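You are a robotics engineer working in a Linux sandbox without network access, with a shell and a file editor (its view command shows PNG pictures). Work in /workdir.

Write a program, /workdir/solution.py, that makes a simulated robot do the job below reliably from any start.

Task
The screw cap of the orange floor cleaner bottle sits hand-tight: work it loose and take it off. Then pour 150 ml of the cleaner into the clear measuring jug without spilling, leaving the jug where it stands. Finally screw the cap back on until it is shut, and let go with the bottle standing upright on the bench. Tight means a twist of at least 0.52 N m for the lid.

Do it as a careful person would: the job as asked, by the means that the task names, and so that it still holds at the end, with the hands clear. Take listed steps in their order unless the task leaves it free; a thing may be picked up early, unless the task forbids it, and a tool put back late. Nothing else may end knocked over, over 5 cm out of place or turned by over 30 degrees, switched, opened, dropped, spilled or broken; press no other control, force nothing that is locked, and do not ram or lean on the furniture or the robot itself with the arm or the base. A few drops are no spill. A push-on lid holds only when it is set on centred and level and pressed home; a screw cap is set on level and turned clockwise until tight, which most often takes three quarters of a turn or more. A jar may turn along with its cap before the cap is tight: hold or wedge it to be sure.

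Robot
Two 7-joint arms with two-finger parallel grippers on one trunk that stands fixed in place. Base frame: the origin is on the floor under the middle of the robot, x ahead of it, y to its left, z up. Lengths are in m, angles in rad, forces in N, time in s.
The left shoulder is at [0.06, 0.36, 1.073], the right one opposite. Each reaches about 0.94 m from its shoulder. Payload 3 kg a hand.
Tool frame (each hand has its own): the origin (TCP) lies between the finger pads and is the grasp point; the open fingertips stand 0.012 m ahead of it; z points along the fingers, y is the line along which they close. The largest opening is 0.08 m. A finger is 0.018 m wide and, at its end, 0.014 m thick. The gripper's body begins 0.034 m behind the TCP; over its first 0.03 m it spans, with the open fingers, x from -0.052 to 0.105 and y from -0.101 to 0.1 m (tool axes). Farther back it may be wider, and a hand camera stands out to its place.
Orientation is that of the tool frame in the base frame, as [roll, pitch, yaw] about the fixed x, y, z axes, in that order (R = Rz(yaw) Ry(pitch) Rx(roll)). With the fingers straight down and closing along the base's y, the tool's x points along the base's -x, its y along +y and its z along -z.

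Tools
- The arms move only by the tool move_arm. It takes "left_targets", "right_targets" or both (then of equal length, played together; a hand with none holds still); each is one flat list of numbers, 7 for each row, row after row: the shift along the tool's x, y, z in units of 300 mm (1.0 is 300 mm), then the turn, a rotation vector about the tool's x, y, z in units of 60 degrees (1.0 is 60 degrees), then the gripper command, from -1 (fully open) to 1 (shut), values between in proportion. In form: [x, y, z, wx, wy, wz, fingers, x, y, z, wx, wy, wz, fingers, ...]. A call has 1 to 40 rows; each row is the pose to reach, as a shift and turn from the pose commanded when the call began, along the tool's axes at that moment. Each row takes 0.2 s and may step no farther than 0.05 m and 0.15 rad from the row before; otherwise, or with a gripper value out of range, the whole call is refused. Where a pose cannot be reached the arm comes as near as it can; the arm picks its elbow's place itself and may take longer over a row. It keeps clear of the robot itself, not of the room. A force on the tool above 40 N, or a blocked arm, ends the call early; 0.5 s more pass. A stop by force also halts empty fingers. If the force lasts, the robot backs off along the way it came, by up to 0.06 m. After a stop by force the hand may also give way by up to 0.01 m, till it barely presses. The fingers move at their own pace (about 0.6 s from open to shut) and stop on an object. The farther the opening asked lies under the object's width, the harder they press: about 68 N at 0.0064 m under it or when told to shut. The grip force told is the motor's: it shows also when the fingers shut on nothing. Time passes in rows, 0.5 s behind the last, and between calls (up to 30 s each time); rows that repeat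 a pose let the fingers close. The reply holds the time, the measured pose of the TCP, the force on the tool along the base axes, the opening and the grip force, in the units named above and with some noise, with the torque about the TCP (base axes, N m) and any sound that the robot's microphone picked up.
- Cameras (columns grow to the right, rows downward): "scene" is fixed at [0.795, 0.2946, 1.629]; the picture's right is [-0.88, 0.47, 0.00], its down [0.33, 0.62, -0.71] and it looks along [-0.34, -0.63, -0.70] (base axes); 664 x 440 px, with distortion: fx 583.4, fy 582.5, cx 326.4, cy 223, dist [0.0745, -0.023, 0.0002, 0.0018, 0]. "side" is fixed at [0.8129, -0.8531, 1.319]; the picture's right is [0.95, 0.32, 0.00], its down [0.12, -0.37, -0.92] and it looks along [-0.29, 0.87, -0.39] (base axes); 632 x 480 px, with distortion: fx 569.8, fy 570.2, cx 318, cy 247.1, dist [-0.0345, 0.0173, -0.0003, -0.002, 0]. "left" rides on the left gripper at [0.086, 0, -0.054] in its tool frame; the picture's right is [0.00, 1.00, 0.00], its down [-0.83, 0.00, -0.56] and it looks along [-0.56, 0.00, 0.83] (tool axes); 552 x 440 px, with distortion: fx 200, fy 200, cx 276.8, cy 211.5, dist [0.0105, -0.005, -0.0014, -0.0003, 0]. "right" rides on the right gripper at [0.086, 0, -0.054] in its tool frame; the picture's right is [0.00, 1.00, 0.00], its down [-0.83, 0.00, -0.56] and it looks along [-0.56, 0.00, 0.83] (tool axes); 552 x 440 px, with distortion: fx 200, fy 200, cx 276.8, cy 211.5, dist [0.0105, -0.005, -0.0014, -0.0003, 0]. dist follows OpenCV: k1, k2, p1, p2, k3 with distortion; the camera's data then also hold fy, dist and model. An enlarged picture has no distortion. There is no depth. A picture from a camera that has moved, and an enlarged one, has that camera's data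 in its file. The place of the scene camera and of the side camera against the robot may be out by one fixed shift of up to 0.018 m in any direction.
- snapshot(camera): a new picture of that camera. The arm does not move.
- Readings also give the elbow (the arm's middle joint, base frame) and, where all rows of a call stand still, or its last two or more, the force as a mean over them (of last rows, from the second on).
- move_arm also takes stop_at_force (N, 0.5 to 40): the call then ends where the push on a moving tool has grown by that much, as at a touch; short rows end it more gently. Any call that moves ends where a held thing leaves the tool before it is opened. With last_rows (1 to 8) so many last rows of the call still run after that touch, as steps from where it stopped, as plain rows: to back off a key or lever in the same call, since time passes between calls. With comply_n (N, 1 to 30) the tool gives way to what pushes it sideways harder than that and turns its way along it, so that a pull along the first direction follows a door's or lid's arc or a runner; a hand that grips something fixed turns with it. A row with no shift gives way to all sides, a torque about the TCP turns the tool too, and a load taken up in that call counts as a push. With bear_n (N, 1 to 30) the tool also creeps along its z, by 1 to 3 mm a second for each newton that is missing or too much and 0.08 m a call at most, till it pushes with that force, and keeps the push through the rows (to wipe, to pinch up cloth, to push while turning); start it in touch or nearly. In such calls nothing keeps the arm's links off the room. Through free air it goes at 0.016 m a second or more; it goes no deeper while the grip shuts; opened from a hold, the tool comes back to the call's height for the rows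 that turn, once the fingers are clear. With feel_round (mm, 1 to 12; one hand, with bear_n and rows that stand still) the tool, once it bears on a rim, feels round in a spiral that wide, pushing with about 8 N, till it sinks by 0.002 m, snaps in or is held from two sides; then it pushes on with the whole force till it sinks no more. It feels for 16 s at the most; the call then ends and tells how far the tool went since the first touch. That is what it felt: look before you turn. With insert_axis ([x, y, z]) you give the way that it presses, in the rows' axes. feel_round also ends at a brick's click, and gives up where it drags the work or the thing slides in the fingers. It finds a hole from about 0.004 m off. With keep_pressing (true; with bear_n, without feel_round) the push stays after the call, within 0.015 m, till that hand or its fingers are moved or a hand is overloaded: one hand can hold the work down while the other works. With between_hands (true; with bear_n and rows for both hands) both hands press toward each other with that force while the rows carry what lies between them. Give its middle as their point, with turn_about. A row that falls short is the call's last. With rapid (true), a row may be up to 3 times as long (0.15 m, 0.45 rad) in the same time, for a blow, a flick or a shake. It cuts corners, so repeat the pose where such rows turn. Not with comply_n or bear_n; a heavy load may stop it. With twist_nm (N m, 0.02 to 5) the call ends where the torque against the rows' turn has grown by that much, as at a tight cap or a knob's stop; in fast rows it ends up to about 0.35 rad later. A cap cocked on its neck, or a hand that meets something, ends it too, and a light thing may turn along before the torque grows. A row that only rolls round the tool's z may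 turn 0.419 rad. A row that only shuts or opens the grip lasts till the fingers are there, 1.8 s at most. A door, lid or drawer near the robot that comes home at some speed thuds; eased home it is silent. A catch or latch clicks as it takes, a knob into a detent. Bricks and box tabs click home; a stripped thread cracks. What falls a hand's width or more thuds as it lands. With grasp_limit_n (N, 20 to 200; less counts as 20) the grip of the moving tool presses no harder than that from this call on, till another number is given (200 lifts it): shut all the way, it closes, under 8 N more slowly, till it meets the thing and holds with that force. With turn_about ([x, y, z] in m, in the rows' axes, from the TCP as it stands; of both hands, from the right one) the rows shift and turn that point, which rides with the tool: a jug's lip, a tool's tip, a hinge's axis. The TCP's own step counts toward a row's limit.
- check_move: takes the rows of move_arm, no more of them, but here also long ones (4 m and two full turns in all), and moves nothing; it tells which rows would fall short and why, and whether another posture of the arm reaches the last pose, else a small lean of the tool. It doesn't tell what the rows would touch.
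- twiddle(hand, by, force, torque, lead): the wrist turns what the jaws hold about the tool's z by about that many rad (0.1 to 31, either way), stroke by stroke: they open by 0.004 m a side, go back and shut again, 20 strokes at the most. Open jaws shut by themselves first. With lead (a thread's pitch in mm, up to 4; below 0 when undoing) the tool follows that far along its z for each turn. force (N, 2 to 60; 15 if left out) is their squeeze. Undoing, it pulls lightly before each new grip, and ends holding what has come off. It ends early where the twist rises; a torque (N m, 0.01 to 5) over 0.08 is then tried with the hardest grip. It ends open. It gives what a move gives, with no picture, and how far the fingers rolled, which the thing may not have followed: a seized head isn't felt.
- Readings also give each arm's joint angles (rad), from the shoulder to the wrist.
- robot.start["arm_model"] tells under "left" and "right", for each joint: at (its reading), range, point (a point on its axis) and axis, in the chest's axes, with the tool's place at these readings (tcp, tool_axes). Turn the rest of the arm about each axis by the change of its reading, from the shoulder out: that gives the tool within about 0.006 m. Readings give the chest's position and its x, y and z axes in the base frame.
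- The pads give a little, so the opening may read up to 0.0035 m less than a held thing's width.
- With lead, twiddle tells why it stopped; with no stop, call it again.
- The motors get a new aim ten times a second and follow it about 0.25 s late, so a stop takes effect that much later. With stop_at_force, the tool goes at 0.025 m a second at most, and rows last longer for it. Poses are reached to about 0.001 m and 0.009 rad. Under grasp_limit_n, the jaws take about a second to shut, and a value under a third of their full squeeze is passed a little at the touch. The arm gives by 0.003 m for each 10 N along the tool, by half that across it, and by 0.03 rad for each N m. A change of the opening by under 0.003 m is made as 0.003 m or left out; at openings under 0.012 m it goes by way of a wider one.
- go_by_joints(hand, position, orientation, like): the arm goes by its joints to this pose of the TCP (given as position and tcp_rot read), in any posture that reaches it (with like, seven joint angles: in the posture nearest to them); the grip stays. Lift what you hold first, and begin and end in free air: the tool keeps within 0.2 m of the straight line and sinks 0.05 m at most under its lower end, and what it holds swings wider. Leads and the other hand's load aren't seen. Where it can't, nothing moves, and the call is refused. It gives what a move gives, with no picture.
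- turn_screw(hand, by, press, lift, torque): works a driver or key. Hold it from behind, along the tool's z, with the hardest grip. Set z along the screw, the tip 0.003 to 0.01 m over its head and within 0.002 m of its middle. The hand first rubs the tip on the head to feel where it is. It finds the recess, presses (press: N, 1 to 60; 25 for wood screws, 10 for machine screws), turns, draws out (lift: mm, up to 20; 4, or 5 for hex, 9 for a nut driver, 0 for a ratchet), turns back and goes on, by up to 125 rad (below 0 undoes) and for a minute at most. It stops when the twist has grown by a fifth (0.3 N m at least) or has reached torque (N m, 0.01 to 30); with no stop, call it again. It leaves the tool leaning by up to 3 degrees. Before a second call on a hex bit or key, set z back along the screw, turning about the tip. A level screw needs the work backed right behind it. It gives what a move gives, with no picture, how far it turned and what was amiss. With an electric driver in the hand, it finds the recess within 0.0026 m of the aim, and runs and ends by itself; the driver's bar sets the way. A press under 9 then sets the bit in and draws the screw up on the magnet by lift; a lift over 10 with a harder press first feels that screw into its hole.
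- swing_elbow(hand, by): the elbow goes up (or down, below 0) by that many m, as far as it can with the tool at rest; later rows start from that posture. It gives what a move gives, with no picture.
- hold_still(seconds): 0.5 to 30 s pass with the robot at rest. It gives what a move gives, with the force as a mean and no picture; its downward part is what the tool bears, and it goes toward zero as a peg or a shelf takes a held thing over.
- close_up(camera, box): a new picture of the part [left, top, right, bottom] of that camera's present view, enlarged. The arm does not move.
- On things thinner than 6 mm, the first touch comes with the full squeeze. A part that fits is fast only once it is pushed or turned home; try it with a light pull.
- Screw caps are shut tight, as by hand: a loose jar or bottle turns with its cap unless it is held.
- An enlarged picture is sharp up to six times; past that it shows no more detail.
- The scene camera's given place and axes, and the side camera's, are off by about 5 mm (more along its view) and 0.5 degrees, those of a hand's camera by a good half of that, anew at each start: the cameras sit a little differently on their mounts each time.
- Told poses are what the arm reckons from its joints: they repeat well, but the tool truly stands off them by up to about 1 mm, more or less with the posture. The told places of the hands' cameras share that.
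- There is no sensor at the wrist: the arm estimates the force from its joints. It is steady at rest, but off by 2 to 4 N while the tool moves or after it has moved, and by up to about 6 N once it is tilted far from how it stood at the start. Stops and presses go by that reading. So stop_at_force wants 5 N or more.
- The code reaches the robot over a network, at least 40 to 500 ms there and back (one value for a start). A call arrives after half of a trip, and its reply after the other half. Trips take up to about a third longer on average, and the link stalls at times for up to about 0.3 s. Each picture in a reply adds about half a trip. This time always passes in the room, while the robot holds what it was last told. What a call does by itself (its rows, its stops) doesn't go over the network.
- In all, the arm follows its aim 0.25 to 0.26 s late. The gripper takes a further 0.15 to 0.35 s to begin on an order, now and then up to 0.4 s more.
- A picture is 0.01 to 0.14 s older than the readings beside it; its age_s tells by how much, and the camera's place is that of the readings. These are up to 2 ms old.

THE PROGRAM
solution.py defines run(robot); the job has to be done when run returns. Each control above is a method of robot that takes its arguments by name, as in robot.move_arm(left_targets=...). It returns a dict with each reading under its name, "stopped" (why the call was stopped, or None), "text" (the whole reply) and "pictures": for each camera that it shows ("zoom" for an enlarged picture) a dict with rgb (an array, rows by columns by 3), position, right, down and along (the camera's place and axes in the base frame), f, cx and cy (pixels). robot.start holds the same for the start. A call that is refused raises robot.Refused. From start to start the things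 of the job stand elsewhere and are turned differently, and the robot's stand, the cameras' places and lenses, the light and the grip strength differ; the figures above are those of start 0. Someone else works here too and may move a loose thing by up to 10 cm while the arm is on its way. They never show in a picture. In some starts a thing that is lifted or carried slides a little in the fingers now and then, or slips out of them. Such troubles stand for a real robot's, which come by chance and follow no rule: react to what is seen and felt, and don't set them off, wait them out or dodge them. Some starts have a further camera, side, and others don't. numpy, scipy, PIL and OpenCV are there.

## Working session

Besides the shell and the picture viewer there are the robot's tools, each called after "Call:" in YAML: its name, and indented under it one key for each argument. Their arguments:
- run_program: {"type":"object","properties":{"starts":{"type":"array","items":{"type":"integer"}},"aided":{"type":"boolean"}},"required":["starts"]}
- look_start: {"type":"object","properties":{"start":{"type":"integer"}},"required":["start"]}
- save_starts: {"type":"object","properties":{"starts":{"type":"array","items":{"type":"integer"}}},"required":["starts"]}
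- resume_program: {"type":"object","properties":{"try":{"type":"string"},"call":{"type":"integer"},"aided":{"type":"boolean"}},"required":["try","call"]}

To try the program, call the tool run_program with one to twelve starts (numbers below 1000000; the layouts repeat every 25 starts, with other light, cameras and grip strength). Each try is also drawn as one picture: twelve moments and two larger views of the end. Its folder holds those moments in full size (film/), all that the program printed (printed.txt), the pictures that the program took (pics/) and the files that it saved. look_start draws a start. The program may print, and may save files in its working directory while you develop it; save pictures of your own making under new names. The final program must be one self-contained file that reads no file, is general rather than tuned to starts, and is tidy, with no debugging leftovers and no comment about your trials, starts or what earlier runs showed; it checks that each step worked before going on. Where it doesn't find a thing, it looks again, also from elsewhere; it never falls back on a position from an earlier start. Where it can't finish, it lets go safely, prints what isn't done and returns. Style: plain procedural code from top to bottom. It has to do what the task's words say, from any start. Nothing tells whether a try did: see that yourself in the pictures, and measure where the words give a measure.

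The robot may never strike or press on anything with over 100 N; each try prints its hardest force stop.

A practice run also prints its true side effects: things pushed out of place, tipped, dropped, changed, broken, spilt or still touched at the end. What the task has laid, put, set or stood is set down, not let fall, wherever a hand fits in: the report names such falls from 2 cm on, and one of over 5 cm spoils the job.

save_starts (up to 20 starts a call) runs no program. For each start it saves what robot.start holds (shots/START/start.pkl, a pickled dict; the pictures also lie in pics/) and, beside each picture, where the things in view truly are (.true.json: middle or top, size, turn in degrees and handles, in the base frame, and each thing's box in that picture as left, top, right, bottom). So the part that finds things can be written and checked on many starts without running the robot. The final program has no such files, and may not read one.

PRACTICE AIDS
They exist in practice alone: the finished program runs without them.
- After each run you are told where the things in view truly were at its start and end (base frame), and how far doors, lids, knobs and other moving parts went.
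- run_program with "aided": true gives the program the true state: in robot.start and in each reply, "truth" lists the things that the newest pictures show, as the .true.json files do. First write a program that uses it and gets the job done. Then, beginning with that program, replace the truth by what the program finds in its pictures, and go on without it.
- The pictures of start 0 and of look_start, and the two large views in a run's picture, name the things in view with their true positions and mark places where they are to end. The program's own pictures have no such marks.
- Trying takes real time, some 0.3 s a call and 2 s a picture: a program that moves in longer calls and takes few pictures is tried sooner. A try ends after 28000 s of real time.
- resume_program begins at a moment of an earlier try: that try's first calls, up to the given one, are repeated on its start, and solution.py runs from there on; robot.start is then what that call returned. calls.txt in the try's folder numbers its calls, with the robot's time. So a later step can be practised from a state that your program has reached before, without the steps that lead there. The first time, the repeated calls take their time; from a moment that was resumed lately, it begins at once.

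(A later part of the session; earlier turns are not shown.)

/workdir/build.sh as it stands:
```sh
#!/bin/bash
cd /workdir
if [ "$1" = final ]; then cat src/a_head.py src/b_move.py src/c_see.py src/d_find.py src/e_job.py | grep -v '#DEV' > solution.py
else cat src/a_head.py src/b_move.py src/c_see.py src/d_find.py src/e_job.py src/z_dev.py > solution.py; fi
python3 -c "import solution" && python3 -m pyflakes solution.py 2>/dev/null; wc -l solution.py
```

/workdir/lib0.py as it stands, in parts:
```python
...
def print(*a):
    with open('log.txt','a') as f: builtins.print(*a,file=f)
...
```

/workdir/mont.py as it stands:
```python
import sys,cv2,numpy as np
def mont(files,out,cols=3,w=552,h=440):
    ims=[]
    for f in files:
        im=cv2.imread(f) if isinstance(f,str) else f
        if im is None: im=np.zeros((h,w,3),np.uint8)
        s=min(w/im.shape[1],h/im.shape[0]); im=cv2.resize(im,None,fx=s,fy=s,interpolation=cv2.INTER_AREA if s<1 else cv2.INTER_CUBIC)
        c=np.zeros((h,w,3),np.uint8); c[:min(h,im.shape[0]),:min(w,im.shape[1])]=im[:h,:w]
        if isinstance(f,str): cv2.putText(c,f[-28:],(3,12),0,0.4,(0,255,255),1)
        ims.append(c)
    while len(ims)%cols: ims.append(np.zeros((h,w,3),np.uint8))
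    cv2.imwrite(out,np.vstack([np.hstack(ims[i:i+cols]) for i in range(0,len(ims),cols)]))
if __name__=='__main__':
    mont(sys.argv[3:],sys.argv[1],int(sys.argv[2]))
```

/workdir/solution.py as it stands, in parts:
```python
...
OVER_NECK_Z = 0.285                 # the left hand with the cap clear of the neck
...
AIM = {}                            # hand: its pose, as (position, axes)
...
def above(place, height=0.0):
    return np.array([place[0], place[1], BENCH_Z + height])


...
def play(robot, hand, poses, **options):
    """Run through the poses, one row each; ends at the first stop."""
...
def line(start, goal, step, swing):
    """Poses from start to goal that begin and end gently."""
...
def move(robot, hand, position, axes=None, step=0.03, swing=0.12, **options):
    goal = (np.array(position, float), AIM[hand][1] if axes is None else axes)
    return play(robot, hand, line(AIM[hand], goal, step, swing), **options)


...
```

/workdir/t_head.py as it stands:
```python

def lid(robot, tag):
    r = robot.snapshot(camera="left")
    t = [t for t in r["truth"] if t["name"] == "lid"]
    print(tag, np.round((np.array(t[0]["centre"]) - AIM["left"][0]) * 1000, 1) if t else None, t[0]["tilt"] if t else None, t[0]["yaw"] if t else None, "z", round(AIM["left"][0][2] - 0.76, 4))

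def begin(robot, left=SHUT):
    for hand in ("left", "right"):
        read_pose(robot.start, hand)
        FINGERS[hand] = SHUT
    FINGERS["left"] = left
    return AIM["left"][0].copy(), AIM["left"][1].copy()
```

Call:
run_program:
  starts: [91410,91411,91412,91413,91414,91415,91416,91417,91418,91419,91420,91421]

```text
start 91410: the program ran to its end; ended at 493 s after 309 calls; force stops 0; side effects: none; picture: runs/065_start91410/film.png
truly, at the start (base frame, m): floor cleaner bottle middle [0.697, 0.105, 0.884], turned -105.0 degrees; measuring jug middle [0.763, -0.276, 0.832], turned 123.0 degrees; lid middle [0.697, 0.105, 0.999], turned -105.0 degrees
truly, at the end (base frame, m): floor cleaner bottle middle [0.691, 0.102, 0.884], turned -180.0 degrees; measuring jug middle [0.763, -0.276, 0.832], turned 123.0 degrees; lid middle [0.691, 0.102, 1.0], turned 92.0 degrees; returned shampoo flip lid middle [0.915, 0.385, 0.945], turned to -0.0 degrees (shut 0.0, open 150.0); hand scanner middle [0.99, 0.14, 0.844], turned 90.0 degrees; scanner trigger middle [0.992, 0.14, 0.866], slid to -0.0 (shut 0.0, open 0.005)
truly, parts that move: returned shampoo flip lid turns from 0 (shut) to 150 (open) degrees: -0 at the start, -0 to -0 on the way, -0 at the end; scanner trigger slides from 0 (shut) to 5 (open) mm: -0 at the start, -0 to -0 on the way, -0 at the end; print key slides from 0 (shut) to 2 (open) mm: -0 at the start, -0 to -0 on the way, -0 at the end; printer power key slides from 0 (shut) to 2 (open) mm: -0 at the start, -0 to -0 on the way, -0 at the end; printer lid turns from 0 (shut) to 105 (open) degrees: -0 at the start, -0 to -0 on the way, -0 at the end; blue shampoo flip lid turns from 0 (shut) to 150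 (open) degrees: -0 at the start, -0 to -0 on the way, -0 at the end; pink shampoo flip lid turns from 0 (shut) to 150 (open) degrees: -0 at the start, -0 to -0 on the way, -0 at the end; pink shampoo flip lid turns from 0 (shut) to 150 (open) degrees: -0 at the start, -0 to -0 on the way, -0 at the end
The jug holds 147 ml.
Done.

start 91411: the program ran to its end; ended at 564 s after 340 calls; force stops 0; side effects: none; picture: runs/065_start91411/film.png
truly, at the start (base frame, m): floor cleaner bottle middle [0.641, 0.308, 0.884], turned -115.0 degrees; measuring jug middle [0.764, -0.008, 0.832], turned -60.0 degrees; lid middle [0.641, 0.308, 0.999], turned -115.0 degrees; returned shampoo flip lid middle [0.865, 0.385, 0.945], turned to -0.0 degrees (shut 0.0, open 150.0)
truly, at the end (base frame, m): floor cleaner bottle middle [0.639, 0.231, 0.884], turned 180.0 degrees; measuring jug middle [0.764, -0.008, 0.832], turned -60.0 degrees; lid middle [0.639, 0.231, 1.0], turned 118.0 degrees; returned shampoo flip lid middle [0.865, 0.385, 0.945], turned to -0.0 degrees (shut 0.0, open 150.0); returned shampoo bottle middle [0.865, 0.385, 0.85], turned -90.0 degrees; hand scanner middle [0.94, 0.14, 0.844], turned 90.0 degrees
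truly, parts that move: returned shampoo flip lid turns from 0 (shut) to 150 (open) degrees: -0 at the start, -0 to -0 on the way, -0 at the end; blue shampoo flip lid turns from 0 (shut) to 150 (open) degrees: -0 at the start, -0 to -0 on the way, -0 at the end; print key slides from 0 (shut) to 2 (open) mm: -0 at the start, -0 to -0 on the way, -0 at the end; printer power key slides from 0 (shut) to 2 (open) mm: -0 at the start, -0 to -0 on the way, -0 at the end; printer lid turns from 0 (shut) to 105 (open) degrees: -0 at the start, -0 to -0 on the way, -0 at the end; scanner trigger slides from 0 (shut) to 5 (open) mm: -0 at the start, -0 to -0 on the way, -0 at the end
The jug holds 147 ml.
Done.

start 91412: the program ran to its end; ended at 482 s after 314 calls; force stops 0; side effects: none; picture: runs/065_start91412/film.png
truly, at the start (base frame, m): floor cleaner bottle middle [0.734, 0.395, 0.884], turned -160.0 degrees; measuring jug middle [0.799, -0.185, 0.832], turned 47.0 degrees; lid middle [0.734, 0.395, 0.999], turned -160.0 degrees
truly, at the end (base frame, m): floor cleaner bottle middle [0.689, 0.106, 0.884], turned -180.0 degrees; measuring jug middle [0.799, -0.185, 0.832], turned 47.0 degrees; lid middle [0.689, 0.106, 1.0], turned 90.0 degrees; returned shampoo flip lid middle [0.915, 0.385, 0.945], turned to -0.0 degrees (shut 0.0, open 150.0); hand scanner middle [0.99, 0.14, 0.844], turned 90.0 degrees
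truly, parts that move: returned shampoo flip lid turns from 0 (shut) to 150 (open) degrees: -0 at the start, -0 to -0 on the way, -0 at the end; print key slides from 0 (shut) to 2 (open) mm: -0 at the start, -0 to -0 on the way, -0 at the end; printer power key slides from 0 (shut) to 2 (open) mm: -0 at the start, -0 to -0 on the way, -0 at the end; printer lid turns from 0 (shut) to 105 (open) degrees: -0 at the start, -0 to -0 on the way, -0 at the end; scanner trigger slides from 0 (shut) to 5 (open) mm: -0 at the start, -0 to -0 on the way, -0 at the end; blue shampoo flip lid turns from 0 (shut) to 150 (open) degrees: -0 at the start, -0 to -0 on the way, -0 at the end; pink shampoo flip lid turns from 0 (shut) to 150 (open) degrees: -0 at the start, -0 to -0 on the way, -0 at the end
The jug holds 148 ml.
Done.

start 91413: the program ran to its end; ended at 515 s after 297 calls; force stops 0; side effects: none; picture: runs/065_start91413/film.png
truly, at the start (base frame, m): floor cleaner bottle middle [0.773, 0.098, 0.884], turned -167.0 degrees; measuring jug middle [0.701, -0.175, 0.832], turned 28.0 degrees; lid middle [0.773, 0.098, 0.999], turned -167.0 degrees
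truly, at the end (base frame, m): floor cleaner bottle middle [0.637, 0.122, 0.884], turned 180.0 degrees; measuring jug middle [0.701, -0.175, 0.832], turned 28.0 degrees; lid middle [0.637, 0.122, 1.0], turned 93.0 degrees; returned shampoo flip lid middle [0.865, 0.385, 0.945], turned to -0.0 degrees (shut 0.0, open 150.0); hand scanner middle [0.94, 0.14, 0.844], turned 90.0 degrees
truly, parts that move: returned shampoo flip lid turns from 0 (shut) to 150 (open) degrees: -0 at the start, -0 to -0 on the way, -0 at the end; blue shampoo flip lid turns from 0 (shut) to 150 (open) degrees: -0 at the start, -0 to -0 on the way, -0 at the end; check scale tare button slides from 0 (shut) to 2 (open) mm: -0 at the start, -0 to -0 on the way, -0 at the end; pink shampoo flip lid turns from 0 (shut) to 150 (open) degrees: -0 at the start, -0 to -0 on the way, -0 at the end; print key slides from 0 (shut) to 2 (open) mm: -0 at the start, -0 to -0 on the way, -0 at the end; printer power key slides from 0 (shut) to 2 (open) mm: -0 at the start, -0 to -0 on the way, -0 at the end; printer lid turns from 0 (shut) to 105 (open) degrees: -0 at the start, -0 to -0 on the way, -0 at the end; scanner trigger slides from 0 (shut) to 5 (open) mm: -0 at the start, -0 to -0 on the way, -0 at the end
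The jug holds 149 ml.
Done.

start 91414: the program ran to its end; ended at 641 s after 397 calls; force stops 0; side effects: floor cleaner/cap on the floor; picture: runs/065_start91414/film.png
truly, at the start (base frame, m): floor cleaner bottle middle [0.641, 0.075, 0.884], turned -103.0 degrees; measuring jug middle [0.763, -0.332, 0.832], turned -69.0 degrees; lid middle [0.641, 0.075, 0.999], turned -103.0 degrees; returned shampoo flip lid middle [0.915, 0.385, 0.945], turned to -0.0 degrees (shut 0.0, open 150.0); returned shampoo bottle middle [0.915, 0.385, 0.85], turned -90.0 degrees
truly, at the end (base frame, m): floor cleaner bottle middle [0.692, 0.102, 0.884], turned 180.0 degrees; measuring jug middle [0.763, -0.332, 0.832], turned -69.0 degrees; returned shampoo flip lid middle [0.915, 0.385, 0.945], turned to -0.0 degrees (shut 0.0, open 150.0); returned shampoo bottle middle [0.915, 0.385, 0.85], turned -90.0 degrees; hand scanner middle [0.99, 0.14, 0.844], turned 90.0 degrees; print key middle [0.995, 0.459, 0.846], slid to -0.0 (shut 0.0, open 0.002); scanner trigger middle [0.992, 0.14, 0.866], slid to -0.0 (shut 0.0, open 0.005)
truly, parts that move: returned shampoo flip lid turns from 0 (shut) to 150 (open) degrees: -0 at the start, -0 to -0 on the way, -0 at the end; scanner trigger slides from 0 (shut) to 5 (open) mm: -0 at the start, -0 to -0 on the way, -0 at the end; print key slides from 0 (shut) to 2 (open) mm: -0 at the start, -0 to -0 on the way, -0 at the end; printer lid turns from 0 (shut) to 105 (open) degrees: -0 at the start, -0 to -0 on the way, -0 at the end; blue shampoo flip lid turns from 0 (shut) to 150 (open) degrees: -0 at the start, -0 to -0 on the way, -0 at the end; pink shampoo flip lid turns from 0 (shut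) to 150 (open) degrees: -0 at the start, -0 to -0 on the way, 0 at the end; pink shampoo flip lid turns from 0 (shut) to 150 (open) degrees: 0 at the start, 0 to 0 on the way, 0 at the end; pink shampoo flip lid turns from 0 (shut) to 150 (open) degrees: -0 at the start, -0 to -0 on the way, -0 at the end
The jug holds 147 ml.
Stopped: the cap is not to be seen on the bench.
Not done: screw the cap back on.

start 91415: the program ran to its end; ended at 516 s after 308 calls; force stops 0; side effects: none; picture: runs/065_start91415/film.png
truly, at the start (base frame, m): floor cleaner bottle middle [0.675, 0.082, 0.884], turned -74.0 degrees; measuring jug middle [0.706, -0.097, 0.832], turned -110.0 degrees; lid middle [0.675, 0.082, 0.999], turned -74.0 degrees; returned shampoo flip lid middle [0.915, 0.435, 0.945], turned to -0.0 degrees (shut 0.0, open 150.0)
truly, at the end (base frame, m): floor cleaner bottle middle [0.685, 0.219, 0.884], turned -1.0 degrees; measuring jug middle [0.706, -0.097, 0.832], turned -110.0 degrees; lid middle [0.685, 0.219, 1.0], turned -89.0 degrees; returned shampoo flip lid middle [0.915, 0.435, 0.945], turned to -0.0 degrees (shut 0.0, open 150.0); returned shampoo bottle middle [0.915, 0.435, 0.85], turned -90.0 degrees; hand scanner middle [0.99, 0.19, 0.844], turned 90.0 degrees; scanner trigger middle [0.992, 0.19, 0.866], slid to -0.0 (shut 0.0, open 0.005)
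truly, parts that move: returned shampoo flip lid turns from 0 (shut) to 150 (open) degrees: -0 at the start, -0 to -0 on the way, -0 at the end; scanner trigger slides from 0 (shut) to 5 (open) mm: -0 at the start, -0 to -0 on the way, -0 at the end; print key slides from 0 (shut) to 2 (open) mm: -0 at the start, -0 to -0 on the way, -0 at the end; printer power key slides from 0 (shut) to 2 (open) mm: -0 at the start, -0 to -0 on the way, -0 at the end; printer lid turns from 0 (shut) to 105 (open) degrees: -0 at the start, -0 to -0 on the way, -0 at the end; blue shampoo flip lid turns from 0 (shut) to 150 (open) degrees: -0 at the start, -0 to -0 on the way, -0 at the end
The jug holds 151 ml.
Done.

start 91416: the program ran to its end; ended at 614 s after 378 calls; force stops 0; side effects: none; picture: runs/065_start91416/film.png
truly, at the start (base frame, m): floor cleaner bottle middle [0.775, 0.03, 0.884], turned 159.0 degrees; measuring jug middle [0.836, -0.171, 0.832], turned 87.0 degrees; lid middle [0.775, 0.03, 0.999], turned 159.0 degrees; returned shampoo flip lid middle [0.915, 0.435, 0.945], turned to -0.0 degrees (shut 0.0, open 150.0)
truly, at the end (base frame, m): floor cleaner bottle middle [0.689, 0.118, 0.884], turned 180.0 degrees; measuring jug middle [0.836, -0.171, 0.832], turned 87.0 degrees; lid middle [0.689, 0.118, 1.0], turned 80.0 degrees; hand scanner middle [0.99, 0.19, 0.844], turned 90.0 degrees; scanner trigger middle [0.992, 0.19, 0.866], slid to -0.0 (shut 0.0, open 0.005)
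truly, parts that move: returned shampoo flip lid turns from 0 (shut) to 150 (open) degrees: -0 at the start, -0 to -0 on the way, -0 at the end; scanner trigger slides from 0 (shut) to 5 (open) mm: -0 at the start, -0 to -0 on the way, -0 at the end; blue shampoo flip lid turns from 0 (shut) to 150 (open) degrees: -0 at the start, -0 to -0 on the way, -0 at the end; blue shampoo flip lid turns from 0 (shut) to 150 (open) degrees: -0 at the start, -0 to -0 on the way, -0 at the end; pink shampoo flip lid turns from 0 (shut) to 150 (open) degrees: 0 at the start, 0 to 0 on the way, 0 at the end; pink shampoo flip lid turns from 0 (shut) to 150 (open) degrees: -0 at the start, -0 to -0 on the way, -0 at the end; check scale tare button slides from 0 (shut) to 2 (open) mm: -0 at the start, -0 to -0 on the way, -0 at the end; blue shampoo flip lid turns from 0 (shut) to 150 (open) degrees: 0 at the start, 0 to 0 on the way, 0 at the end
The jug holds 149 ml.
Done.

start 91417: the program ran to its end; ended at 463 s after 296 calls; force stops 0; side effects: none; picture: runs/065_start91417/film.png
truly, at the start (base frame, m): floor cleaner bottle middle [0.788, 0.337, 0.884], turned -18.0 degrees; measuring jug middle [0.739, 0.068, 0.832], turned 115.0 degrees; lid middle [0.788, 0.337, 0.999], turned -18.0 degrees
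truly, at the end (base frame, m): floor cleaner bottle middle [0.69, 0.23, 0.884], turned 0.0 degrees; measuring jug middle [0.739, 0.068, 0.832], turned 115.0 degrees; lid middle [0.69, 0.23, 1.0], turned -89.0 degrees; returned shampoo flip lid middle [0.915, 0.435, 0.945], turned to -0.0 degrees (shut 0.0, open 150.0); returned shampoo bottle middle [0.915, 0.435, 0.85], turned -90.0 degrees; hand scanner middle [0.99, 0.19, 0.844], turned 90.0 degrees; scanner trigger middle [0.992, 0.19, 0.866], slid to -0.0 (shut 0.0, open 0.005)
truly, parts that move: returned shampoo flip lid turns from 0 (shut) to 150 (open) degrees: -0 at the start, -0 to -0 on the way, -0 at the end; scanner trigger slides from 0 (shut) to 5 (open) mm: -0 at the start, -0 to -0 on the way, -0 at the end; printer power key slides from 0 (shut) to 2 (open) mm: -0 at the start, -0 to -0 on the way, -0 at the end; printer lid turns from 0 (shut) to 105 (open) degrees: -0 at the start, -0 to -0 on the way, -0 at the end; print key slides from 0 (shut) to 2 (open) mm: -0 at the start, -0 to -0 on the way, -0 at the end; blue shampoo flip lid turns from 0 (shut) to 150 (open) degrees: -0 at the start, -0 to -0 on the way, -0 at the end
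The jug holds 148 ml.
Done.

start 91418: the program ran to its end; ended at 444 s after 308 calls; force stops 0; side effects: none; picture: runs/065_start91418/film.png
truly, at the start (base frame, m): floor cleaner bottle middle [0.878, 0.302, 0.884], turned 150.0 degrees; measuring jug middle [0.797, -0.091, 0.832], turned -73.0 degrees; lid middle [0.878, 0.302, 0.999], turned 150.0 degrees
truly, at the end (base frame, m): floor cleaner bottle middle [0.74, 0.227, 0.884], turned -179.0 degrees; measuring jug middle [0.797, -0.091, 0.832], turned -73.0 degrees; lid middle [0.74, 0.227, 0.999], turned 82.0 degrees; returned shampoo flip lid middle [0.965, 0.435, 0.945], turned to -0.0 degrees (shut 0.0, open 150.0); returned shampoo bottle middle [0.965, 0.435, 0.85], turned -90.0 degrees; hand scanner middle [1.04, 0.19, 0.844], turned 90.0 degrees; scanner trigger middle [1.042, 0.19, 0.866], slid to -0.0 (shut 0.0, open 0.005)
truly, parts that move: returned shampoo flip lid turns from 0 (shut) to 150 (open) degrees: -0 at the start, -0 to -0 on the way, -0 at the end; scanner trigger slides from 0 (shut) to 5 (open) mm: -0 at the start, -0 to -0 on the way, -0 at the end; print key slides from 0 (shut) to 2 (open) mm: -0 at the start, -0 to -0 on the way, -0 at the end; printer power key slides from 0 (shut) to 2 (open) mm: -0 at the start, -0 to -0 on the way, -0 at the end; printer lid turns from 0 (shut) to 105 (open) degrees: -0 at the start, -0 to -0 on the way, -0 at the end; blue shampoo flip lid turns from 0 (shut) to 150 (open) degrees: -0 at the start, -0 to -0 on the way, -0 at the end
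The jug holds 148 ml.
Done.

start 91419: the program ran to its end; ended at 467 s after 320 calls; force stops 0; side effects: none; picture: runs/065_start91419/film.png
truly, at the start (base frame, m): floor cleaner bottle middle [0.746, -0.099, 0.884], turned -55.0 degrees; measuring jug middle [0.694, -0.323, 0.832], turned -133.0 degrees; lid middle [0.746, -0.099, 0.999], turned -55.0 degrees
truly, at the end (base frame, m): floor cleaner bottle middle [0.637, 0.1, 0.884], turned -2.0 degrees; measuring jug middle [0.694, -0.323, 0.832], turned -133.0 degrees; lid middle [0.637, 0.1, 0.999], turned -97.0 degrees; returned shampoo flip lid middle [0.865, 0.385, 0.945], turned to -0.0 degrees (shut 0.0, open 150.0); hand scanner middle [0.94, 0.14, 0.844], turned 90.0 degrees
truly, parts that move: returned shampoo flip lid turns from 0 (shut) to 150 (open) degrees: -0 at the start, -0 to -0 on the way, -0 at the end; blue shampoo flip lid turns from 0 (shut) to 150 (open) degrees: -0 at the start, -0 to -0 on the way, -0 at the end; pink shampoo flip lid turns from 0 (shut) to 150 (open) degrees: -0 at the start, -0 to -0 on the way, -0 at the end; pink shampoo flip lid turns from 0 (shut) to 150 (open) degrees: -0 at the start, -0 to -0 on the way, -0 at the end; pink shampoo flip lid turns from 0 (shut) to 150 (open) degrees: -0 at the start, -0 to -0 on the way, -0 at the end; pink shampoo flip lid turns from 0 (shut) to 150 (open) degrees: 0 at the start, 0 to 0 on the way, 0 at the end; yellow shampoo flip lid turns from 0 (shut) to 150 (open) degrees: -0 at the start, -0 to -0 on the way, -0 at the end; check scale tare button slides from 0 (shut) to 2 (open) mm: -0 at the start, -0 to -0 on the way, -0 at the end
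The jug holds 151 ml.
Done.

start 91420: the program ran to its end; ended at 578 s after 324 calls; force stops 0; side effects: none; picture: runs/065_start91420/film.png
truly, at the start (base frame, m): floor cleaner bottle middle [0.785, 0.308, 0.884], turned 47.0 degrees; measuring jug middle [0.761, -0.024, 0.832], turned -158.0 degrees
truly, at the end (base frame, m): floor cleaner bottle middle [0.69, 0.23, 0.884], turned -1.0 degrees; measuring jug middle [0.761, -0.024, 0.832], turned -158.0 degrees; lid middle [0.69, 0.23, 0.999], turned -94.0 degrees; returned shampoo flip lid middle [0.915, 0.435, 0.945], turned to -0.0 degrees (shut 0.0, open 150.0); returned shampoo bottle middle [0.915, 0.435, 0.85], turned -90.0 degrees; hand scanner middle [0.99, 0.19, 0.844], turned 90.0 degrees; scanner trigger middle [0.992, 0.19, 0.866], slid to -0.0 (shut 0.0, open 0.005)
truly, parts that move: returned shampoo flip lid turns from 0 (shut) to 150 (open) degrees: -0 at the start, -0 to -0 on the way, -0 at the end; scanner trigger slides from 0 (shut) to 5 (open) mm: -0 at the start, -0 to -0 on the way, -0 at the end; print key slides from 0 (shut) to 2 (open) mm: -0 at the start, -0 to -0 on the way, -0 at the end; printer power key slides from 0 (shut) to 2 (open) mm: -0 at the start, -0 to -0 on the way, -0 at the end; printer lid turns from 0 (shut) to 105 (open) degrees: -0 at the start, -0 to -0 on the way, -0 at the end; blue shampoo flip lid turns from 0 (shut) to 150 (open) degrees: -0 at the start, -0 to -0 on the way, -0 at the end
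The jug holds 148 ml.
Done.

start 91421: the program ran to its end; ended at 463 s after 297 calls; force stops 0; side effects: none; picture: runs/065_start91421/film.png
truly, at the start (base frame, m): floor cleaner bottle middle [0.774, 0.116, 0.884], turned 149.0 degrees; measuring jug middle [0.693, -0.5, 0.832], turned -87.0 degrees; lid middle [0.774, 0.116, 0.999], turned 149.0 degrees; returned shampoo flip lid middle [0.915, 0.385, 0.945], turned to -0.0 degrees (shut 0.0, open 150.0)
truly, at the end (base frame, m): floor cleaner bottle middle [0.689, 0.1, 0.884], turned -178.0 degrees; measuring jug middle [0.693, -0.5, 0.832], turned -87.0 degrees; lid middle [0.689, 0.1, 0.999], turned 80.0 degrees; returned shampoo flip lid middle [0.915, 0.385, 0.945], turned to -0.0 degrees (shut 0.0, open 150.0); hand scanner middle [0.99, 0.14, 0.844], turned 90.0 degrees; scanner trigger middle [0.992, 0.14, 0.866], slid to -0.0 (shut 0.0, open 0.005)
truly, parts that move: returned shampoo flip lid turns from 0 (shut) to 150 (open) degrees: -0 at the start, -0 to -0 on the way, -0 at the end; scanner trigger slides from 0 (shut) to 5 (open) mm: -0 at the start, -0 to -0 on the way, -0 at the end; printer lid turns from 0 (shut) to 105 (open) degrees: -0 at the start, -0 to -0 on the way, -0 at the end; blue shampoo flip lid turns from 0 (shut) to 150 (open) degrees: -0 at the start, -0 to -0 on the way, -0 at the end; print key slides from 0 (shut) to 2 (open) mm: -0 at the start, -0 to -0 on the way, -0 at the end
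The jug holds 150 ml.
Done.
```

View /workdir/runs/065_start91414/film.png

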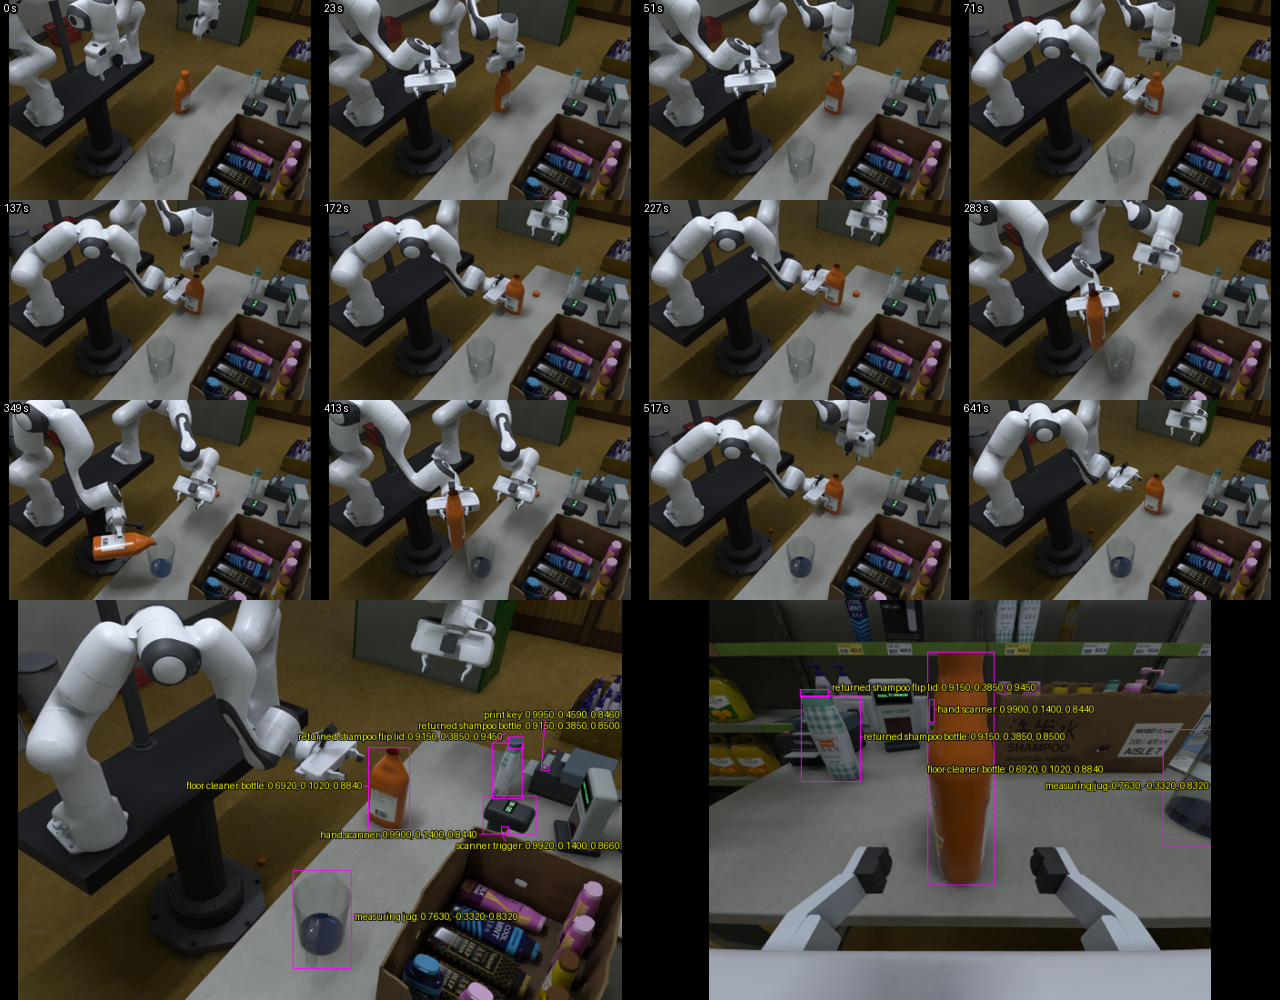

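```bash
cd /workdir; sed -n '60,100p;235,397p' runs/065_start91414/calls.txt | awk '{printf "%s:%s:%s ", $1,$2,substr($4,1,1)}'; echo; ls runs/065_start91414/pics | grep png | tr '\n' ' ' | sed 's/_zoom.png//g'
```

```text
60:133.9:h 61:137.4:m 62:141.0:m 63:141.9:m 64:145.1:m 65:145.9:m 66:146.8:m 67:147.6:m 68:148.9:m 69:149.7:m 70:153.2:m 71:155.2:m 72:157.2:m 73:161.8:m 74:163.7:m 75:164.9:m 76:165.8:m 77:168.2:m 78:170.3:m 79:171.5:m 80:172.7:h 81:172.8:c 82:173.9:m 83:175.1:h 84:175.2:c 85:176.4:m 86:178.4:m 87:179.7:m 88:180.5:m 89:180.7:c 90:182.6:m 91:183.5:m 92:183.6:c 93:186.2:m 94:187.0:m 95:187.2:c 96:193.8:m 97:197.4:m 98:197.6:c 99:197.8:c 100:201.6:m 235:345.2:c 236:346.2:m 237:347.3:h 238:347.5:c 239:348.8:h 240:348.9:c 241:349.9:m 242:351.0:h 243:351.2:c 244:352.4:h 245:352.6:c 246:353.9:h 247:354.1:c 248:355.1:m 249:356.2:h 250:356.4:c 251:357.3:m 252:358.5:h 253:358.6:c 254:359.8:m 255:362.5:h 256:363.6:h 257:363.8:c 258:366.9:m 259:369.6:h 260:370.7:h 261:370.9:c 262:374.1:m 263:376.7:h 264:377.9:h 265:378.0:c 266:381.2:m 267:383.9:h 268:385.2:h 269:385.4:c 270:388.5:m 271:391.2:h 272:392.4:h 273:392.5:c 274:394.9:m 275:397.5:h 276:398.7:h 277:398.8:c 278:401.0:m 279:403.6:h 280:404.8:h 281:404.9:c 282:412.9:m 283:414.5:m 284:419.6:m 285:419.7:c 286:421.3:m 287:422.1:m 288:424.6:m 289:424.8:c 290:427.6:m 291:429.6:m 292:436.1:m 293:436.9:m 294:437.1:c 295:438.2:m 296:446.9:m 297:454.9:m 298:455.8:m 299:455.9:c 300:457.1:m 301:463.8:m 302:464.6:m 303:464.8:c 304:466.1:m 305:467.3:h 306:467.4:c 307:469.6:m 308:470.7:h 309:470.9:c 310:472.1:m 311:473.8:m 312:480.9:m 313:481.0:c 314:487.4:m 315:487.5:c 316:490.3:m 317:491.1:m 318:493.6:m 319:493.7:c 320:495.0:m 321:495.1:c 322:498.2:m 323:501.2:m 324:503.7:m 325:504.6:m 326:504.7:c 327:506.9:m 328:508.3:m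 329:509.5:m 330:511.8:m 331:514.4:m 332:517.3:m 333:518.5:m 334:519.7:h 335:522.5:m 336:527.0:m 337:527.1:c 338:533.5:m 339:533.6:c 340:534.9:m 341:537.3:m 342:538.6:m 343:539.7:h 344:539.9:c 345:541.0:m 346:542.2:h 347:542.4:c 348:543.5:m 349:545.6:m 350:547.6:m 351:548.4:m 352:548.6:c 353:549.5:m 354:550.4:m 355:550.5:c 356:551.5:m 357:553.4:m 358:554.2:m 359:554.3:c 360:555.7:m 361:556.9:h 362:557.0:c 363:559.0:m 364:560.1:h 365:560.3:c 366:561.5:m 367:563.7:m 368:565.0:m 369:565.8:m 370:565.9:c 371:568.1:m 372:569.0:m 373:569.1:c 374:571.7:m 375:572.5:m 376:572.6:c 377:579.2:m 378:581.5:m 379:581.6:c 380:584.0:m 381:584.1:c 382:587.7:m 383:587.8:c 384:595.2:m 385:595.4:c 386:599.3:m 387:599.5:c 388:600.4:m 389:601.7:m 390:608.7:m 391:609.6:m 392:616.0:m 393:624.8:m 394:633.4:m 395:637.6:m 396:638.8:m 397:641.1:m 
000_left.png 000_right.png 000_scene.png 000_side.png 002_right.png 004_left.png 005 007 008 010 011 017 019 022 037 041 043 046 050 052 056 059 062 100 103 108 112 115 119 120 125 131 135 140 143 148 151 156 159 162 167 171 174 178 179 181 184 185 186 189 190 191 195 196 197 200 201 202 205 206 207 210 211 212 215 216 217 221 222 223 226 227 228 231 232 233 236 237 238 241 242 243 247 250 253 256 258 260 262 265 268 271 274 276 278 281 284 288 293 297 301 306 310 314 319 323 329 334 339 342 345 349 351 356 358 363 375 377 382 385 391 394 398 401 404 409 412 415 419 421 423 425 427 
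```

```bash
cd /workdir && python3 mont.py v/m.png 3 runs/065_start91414/pics/356_zoom.png runs/065_start91414/pics/358_zoom.png runs/065_start91414/pics/363_zoom.png && cat > body1.py <<'EOF'
def run(robot):
    begin(robot)
    r = robot.hold_still(seconds=0.5)
    print(r["left_position"], r["left_width"], r["left_grasp_force"], r["left_tcp_rot"])
    lid(robot, "start")
    start = AIM["left"]
    goal = (above([0.692 + 0.015, 0.102 + 0.04], OVER_NECK_Z), start[1])
    for pose in line(start, goal, 0.02, 0.1):
        r = play(robot, "left", [pose])
        print(np.round(AIM["left"][0], 3), r["left_width"], r["stopped"], r.get("heard"))
        lid(robot, "   ")
        if r["stopped"]: break
EOF
./build.sh; cat t_head.py body1.py >> solution.py
```

```text
1298 solution.py
```

View /workdir/v/m.png

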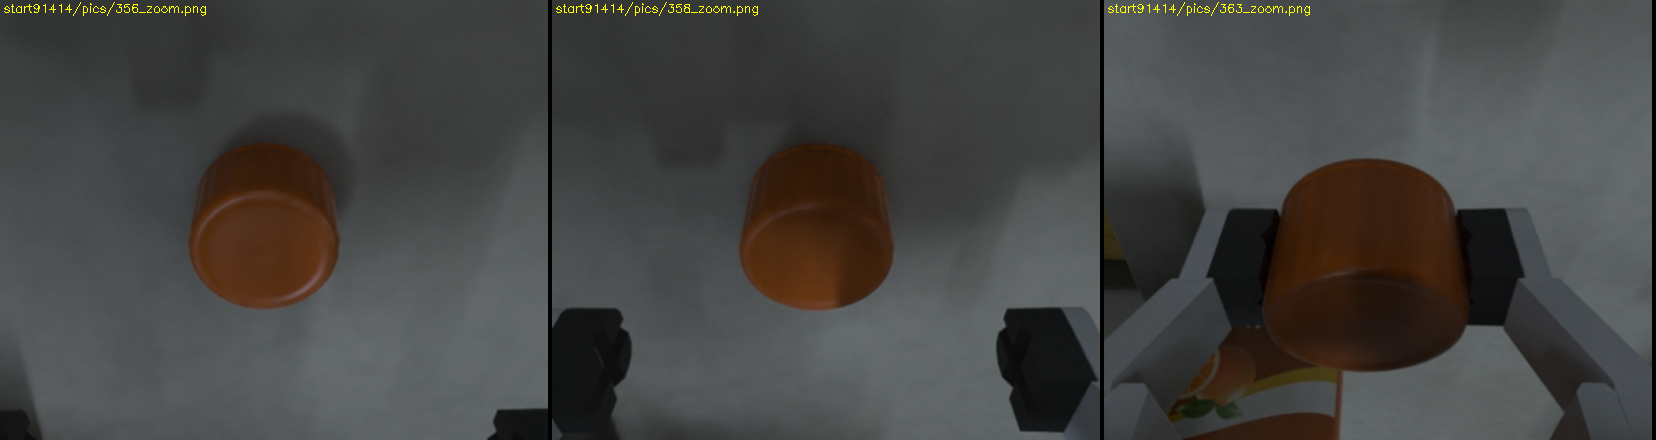

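Call:
resume_program:
  try: "065_start91414"
  call: 326
  aided: true

```text
start 91414: the program ran to its end; ended at 527 s after 40 calls; force stops 0; side effects: floor cleaner is still touched; floor cleaner/cap is still touched; picture: runs/066_start91414/film.png
truly, at the start (base frame, m): floor cleaner bottle middle [0.641, 0.075, 0.884], turned -103.0 degrees; measuring jug middle [0.763, -0.332, 0.832], turned -69.0 degrees; lid middle [0.641, 0.075, 0.999], turned -103.0 degrees; returned shampoo flip lid middle [0.915, 0.385, 0.945], turned to -0.0 degrees (shut 0.0, open 150.0); returned shampoo bottle middle [0.915, 0.385, 0.85], turned -90.0 degrees
truly, at the end (base frame, m): floor cleaner bottle middle [0.69, 0.099, 0.884], turned 179.0 degrees; measuring jug middle [0.763, -0.332, 0.832], turned -69.0 degrees; lid middle [0.708, 0.141, 1.04], turned 87.0 degrees; hand scanner middle [0.99, 0.14, 0.844], turned 90.0 degrees; scanner trigger middle [0.992, 0.14, 0.866], slid to -0.0 (shut 0.0, open 0.005); returned shampoo flip lid middle [0.915, 0.385, 0.945], turned to -0.0 degrees (shut 0.0, open 150.0); returned shampoo bottle middle [0.915, 0.385, 0.85], turned -90.0 degrees; shampoo bottle middle [1.053, -0.03, 0.784], turned -90.0 degrees; shampoo bottle middle [1.061, -0.111, 0.784], turned -87.0 degrees
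truly, parts that move: returned shampoo flip lid turns from 0 (shut) to 150 (open) degrees: -0 at the start, -0 to -0 on the way, -0 at the end; scanner trigger slides from 0 (shut) to 5 (open) mm: -0 at the start, -0 to -0 on the way, -0 at the end; print key slides from 0 (shut) to 2 (open) mm: -0 at the start, -0 to -0 on the way, -0 at the end; printer power key slides from 0 (shut) to 2 (open) mm: -0 at the start, -0 to -0 on the way, -0 at the end; printer lid turns from 0 (shut) to 105 (open) degrees: -0 at the start, -0 to -0 on the way, -0 at the end; blue shampoo flip lid turns from 0 (shut) to 150 (open) degrees: -0 at the start, -0 to -0 on the way, -0 at the end; pink shampoo flip lid turns from 0 (shut) to 150 (open) degrees: -0 at the start, -0 to -0 on the way, 0 at the end; pink shampoo flip lid turns from 0 (shut) to 150 (open) degrees: 0 at the start, 0 to 0 on the way, 0 at the end
[0.7445, 0.2938, 0.86] 0.0389 27.0 [3.14, -0.004, 1.641]
start [-0.5 -0.8 -2. ] 0 87.0 z 0.1
[0.744 0.292 0.861] 0.0389 None None
    [-0.3 -0.1 -1.4] 0 87.0 z 0.1014
[0.744 0.29  0.866] 0.0389 None None
    [-0.5 -0.6 -2.2] 0 87.0 z 0.1062
[0.742 0.284 0.872] 0.0389 None None
    [ 0.1 -0.6 -1.7] 0 87.0 z 0.1117
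[0.74  0.277 0.881] 0.0389 None None
    [-0.4 -0.9 -1.7] 0 87.0 z 0.1207
[0.738 0.268 0.893] 0.0389 None None
    [-0.6 -0.6 -1.7] 0 87.0 z 0.1327
[0.735 0.258 0.903] 0.0389 None None
    [ 0.6 -0.3 -1.4] 0 87.0 z 0.1434
[0.734 0.247 0.916] 0.0392 None None
    [ 0.  -1.4 -4.2] 1 87.0 z 0.1562
[0.73  0.235 0.932] 0.0389 None None
    [ 0.4 -1.3 -4.7] 1 87.0 z 0.1717
[0.727 0.225 0.945] 0.0389 None None
    [-0.4 -1.7 -4.8] 1 87.0 z 0.1848
[0.724 0.212 0.96 ] 0.0389 None None
    [-0.2 -0.8 -5. ] 1 87.0 z 0.2
[0.721 0.2   0.975] 0.0389 None None
    [-0.1 -0.5 -4.9] 1 87.0 z 0.2149
[0.718 0.188 0.987] 0.0389 None None
    [-0.4 -0.4 -4. ] 1 87.0 z 0.227
[0.716 0.179 1.002] 0.0389 None None
    [ 0.  -1.6 -4.9] 1 87.0 z 0.2419
[0.714 0.168 1.013] 0.0389 None None
    [ 0.1 -1.2 -5.2] 1 87.0 z 0.2532
[0.711 0.159 1.024] 0.0389 None None
    [ 0.  -0.6 -4.6] 1 87.0 z 0.2636
[0.71  0.153 1.033] 0.0389 None None
    [ 0.5 -0.6 -5.1] 1 87.0 z 0.2731
[0.708 0.146 1.039] 0.0389 None None
    [ 0.2 -0.9 -5.2] 1 87.0 z 0.2792
[0.707 0.143 1.043] 0.0389 None None
    [ 0.8 -0.3 -4.2] 1 87.0 z 0.2832
[0.707 0.142 1.045] 0.0389 None None
    [ 0.6 -0.7 -4.3] 1 87.0 z 0.2853
```

```bash
cd /workdir && cat > body1.py <<'EOF'
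def run(robot):
    begin(robot)
    start = AIM["left"]
    goal = (above([0.692 + 0.015, 0.102 + 0.04], OVER_NECK_Z), start[1])
    r = move(robot, "left", *goal, step=0.03)
    print(np.round(AIM["left"][0], 3), r["left_width"], r["stopped"], r.get("heard"))
    for k in range(4):
        s = robot.snapshot(camera="scene")
        print(s["t"], [(t["centre"], t["tilt"]) for t in s["truth"] if t["name"] == "lid"])
EOF
./build.sh; cat t_head.py body1.py >> solution.py
```

```text
1298 solution.py
```

Call:
resume_program:
  try: "065_start91414"
  call: 326
  aided: true

```text
start 91414: the program crashed; ended at 508 s after 2 calls; force stops 0; side effects: floor cleaner is still touched; floor cleaner/cap is still touched; picture: runs/067_start91414/film.png
truly, at the start (base frame, m): floor cleaner bottle middle [0.641, 0.075, 0.884], turned -103.0 degrees; measuring jug middle [0.763, -0.332, 0.832], turned -69.0 degrees; lid middle [0.641, 0.075, 0.999], turned -103.0 degrees; returned shampoo flip lid middle [0.915, 0.385, 0.945], turned to -0.0 degrees (shut 0.0, open 150.0); returned shampoo bottle middle [0.915, 0.385, 0.85], turned -90.0 degrees
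truly, at the end (base frame, m): floor cleaner bottle middle [0.69, 0.099, 0.884], turned 179.0 degrees; measuring jug middle [0.763, -0.332, 0.832], turned -69.0 degrees; lid middle [0.708, 0.142, 1.04], turned 87.0 degrees; hand scanner middle [0.99, 0.14, 0.844], turned 90.0 degrees; scanner trigger middle [0.992, 0.14, 0.866], slid to -0.0 (shut 0.0, open 0.005); returned shampoo flip lid middle [0.915, 0.385, 0.945], turned to -0.0 degrees (shut 0.0, open 150.0); returned shampoo bottle middle [0.915, 0.385, 0.85], turned -90.0 degrees; shampoo bottle middle [1.053, -0.03, 0.784], turned -90.0 degrees; shampoo bottle middle [1.061, -0.111, 0.784], turned -87.0 degrees
truly, parts that move: returned shampoo flip lid turns from 0 (shut) to 150 (open) degrees: -0 at the start, -0 to -0 on the way, -0 at the end; scanner trigger slides from 0 (shut) to 5 (open) mm: -0 at the start, -0 to -0 on the way, -0 at the end; print key slides from 0 (shut) to 2 (open) mm: -0 at the start, -0 to -0 on the way, -0 at the end; printer lid turns from 0 (shut) to 105 (open) degrees: -0 at the start, -0 to -0 on the way, -0 at the end
[0.708 0.142 1.045] 0.0389 None None
Traceback (most recent call last):
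  File "solution.py", line 1319, in run
    print(s["t"], [(t["centre"], t["tilt"]) for t in s["truth"] if t["name"] == "lid"])
          ~^^^^^
KeyError: 't'
```

```bash
cd /workdir && cat > body1.py <<'EOF'
def run(robot):
    s = robot.start
    print({k: s[k] for k in s if k.startswith("left") or k in ("stopped", "t", "heard")})
    for k in range(4):
        s = robot.snapshot(camera="scene")
        print([(t["centre"], t["tilt"]) for t in s["truth"] if t["name"] == "lid"])
EOF
cp body1.py solution.py
```

```text
(no output)
```

Call:
resume_program:
  try: "065_start91414"
  call: 327
  aided: true

```text
start 91414: the program ran to its end; ended at 508 s after 4 calls; force stops 0; side effects: floor cleaner is still touched; picture: runs/068_start91414/film.png
truly, at the start (base frame, m): floor cleaner bottle middle [0.641, 0.075, 0.884], turned -103.0 degrees; measuring jug middle [0.763, -0.332, 0.832], turned -69.0 degrees; lid middle [0.641, 0.075, 0.999], turned -103.0 degrees; returned shampoo flip lid middle [0.915, 0.385, 0.945], turned to -0.0 degrees (shut 0.0, open 150.0); returned shampoo bottle middle [0.915, 0.385, 0.85], turned -90.0 degrees
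truly, at the end (base frame, m): floor cleaner bottle middle [0.69, 0.099, 0.884], turned 179.0 degrees; measuring jug middle [0.763, -0.332, 0.832], turned -69.0 degrees; lid middle [0.667, 0.151, 0.78], turned -150.0 degrees; returned shampoo flip lid middle [0.915, 0.385, 0.945], turned to -0.0 degrees (shut 0.0, open 150.0); returned shampoo bottle middle [0.915, 0.385, 0.85], turned -90.0 degrees; hand scanner middle [0.99, 0.14, 0.844], turned 90.0 degrees; scanner trigger middle [0.992, 0.14, 0.866], slid to -0.0 (shut 0.0, open 0.005); print key middle [0.995, 0.459, 0.846], slid to -0.0 (shut 0.0, open 0.002); shampoo bottle middle [1.053, -0.03, 0.784], turned -90.0 degrees; shampoo bottle middle [1.061, -0.111, 0.784], turned -87.0 degrees; price checker middle [1.14, 0.31, 0.86], turned -70.0 degrees
truly, parts that move: returned shampoo flip lid turns from 0 (shut) to 150 (open) degrees: -0 at the start, -0 to -0 on the way, -0 at the end; scanner trigger slides from 0 (shut) to 5 (open) mm: -0 at the start, -0 to -0 on the way, -0 at the end; print key slides from 0 (shut) to 2 (open) mm: -0 at the start, -0 to -0 on the way, -0 at the end; printer lid turns from 0 (shut) to 105 (open) degrees: -0 at the start, -0 to -0 on the way, -0 at the end
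{'stopped': 'stopped in row 8 (left hand): the held thing left the tool; the commanded pose is now the measured one', 't': 507.3, 'left_position': [0.7233, 0.2063, 0.9643], 'left_tcp_rot': [-3.14, -0.002, 1.642], 'left_contact_force': [0.4, -0.3, -0.5], 'left_wrist_torque': [0.06, 0.11, 0.01], 'left_width': 0.023, 'left_grasp_force': 0.1, 'left_joint angles': [-0.178, 0.559, 0.489, 1.628, -0.297, 1.03, -1.098], 'left_elbow': [0.2927, 0.362, 1.3019], "left joints allow a turn about the tool's z of": [2.793, -3.491], 'heard': 'thud'}
[([0.669, 0.152, 0.78], 90)]
[([0.667, 0.151, 0.78], 90)]
[([0.667, 0.151, 0.78], 90)]
[([0.667, 0.151, 0.78], 90)]
```

```bash
cd /workdir && python3 - <<'EOF'
import glob,re,numpy as np
n=0
for f in sorted(glob.glob('runs/0*/log.txt')):
    L=open(f).read().split('\n')
    if not any('POURED' in l for l in L) and int(f[5:8])>43: continue
    if int(f[5:8])<25: continue
    n+=1
    for i,l in enumerate(L):
        if l.startswith('L') and 'left the tool' in l:
            prev=[x for x in L[:i] if x.startswith('L')][-1]
            p=lambda s: re.search(r'p=\[([^\]]*)\]',s).group(1)
            after=[x for x in L[i:] if re.match(r'# \d+ cap ',x) or 'TROUBLE' in x]
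            print(f[5:-8], 'post' if any('POURED' in x for x in L[:i]) else 'pre', 'from', p(prev), 'at', p(l), 'w0',re.search(r'w=(\S+)',prev).group(1), '->', (after[0][2:50]+' '+after[0][-4:]) if after else '')
print(n)
EOF
```

```text
028_start5 pre from 0.7668, 0.2916, 0.8606 at 0.7383, 0.2948, 0.8603 w0 0.0385 -> 26 cap [0.8094, 0.2843, 0.76] 0.4686 OFF [5.4, - 8 90
028_start5 pre from 0.8022, 0.2923, 0.8598 at 0.7447, 0.2947, 0.8603 w0 0.0389 -> 30 cap [0.8436, 0.2904, 0.76] 0.9431 OFF [-1.4,  83 0
031_start12 post from 0.7669, 0.2969, 0.8595 at 0.767, 0.2981, 1.0459 w0 0.0391 -> 93 cap [0.7699, 0.2988, 0.76] 0.9908 OFF [-0.1,   180
031_start12 post from 0.7044, 0.3022, 0.7781 at 0.703, 0.3002, 0.8581 w0 0.0388 -> 105 cap [0.7402, 0.3129, 0.76] 0.9468 OFF [0.2,   180
031_start12 post from 0.7401, 0.3131, 0.778 at 0.7393, 0.3142, 0.8424 w0 0.0384 -> 109 cap [0.7387, 0.3152, 0.76] 0.9632 OFF [0.7,   180
031_start12 post from 0.7387, 0.3163, 0.7782 at 0.7382, 0.3152, 0.8454 w0 0.0384 -> 113 cap [0.7403, 0.3136, 0.76] 0.967 OFF [0.3, -  180
031_start5 pre from 0.7873, 0.2917, 1.0354 at 0.7869, 0.2926, 0.8316 w0 0.0389 -> 85 cap [0.7709, 0.2947, 0.76] 1.0 OFF [-0.1, 0.7 08 0
039_start4 post from 0.7367, 0.3266, 1.0452 at 0.7247, 0.2791, 1.0452 w0 0.0393 -> 107 TROUBLE the cap is not to be seen on the ben ench
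043_start78 pre from 0.7048, 0.1414, 1.0445 at 0.7398, 0.2944, 0.8609 w0 0.0391 -> 86 cap [0.7258, 0.3061, 0.76] 1.0 OFF [-0.2, 0.1 15 0
060_start53723 post from 0.7451, 0.286, 0.7752 at 0.7457, 0.2862, 0.8395 w0 0.0392 -> 110 cap [0.7367, 0.2816, 0.76] 1.0 OFF [-0.3, -0 12 0
063_start74 post from 0.7353, 0.2919, 0.86 at 0.7143, 0.2021, 0.9698 w0 0.0392 -> 124 cap [0.7201, 0.2293, 0.76] 1.0 OFF [0.1, 0.3 87 0
89
```

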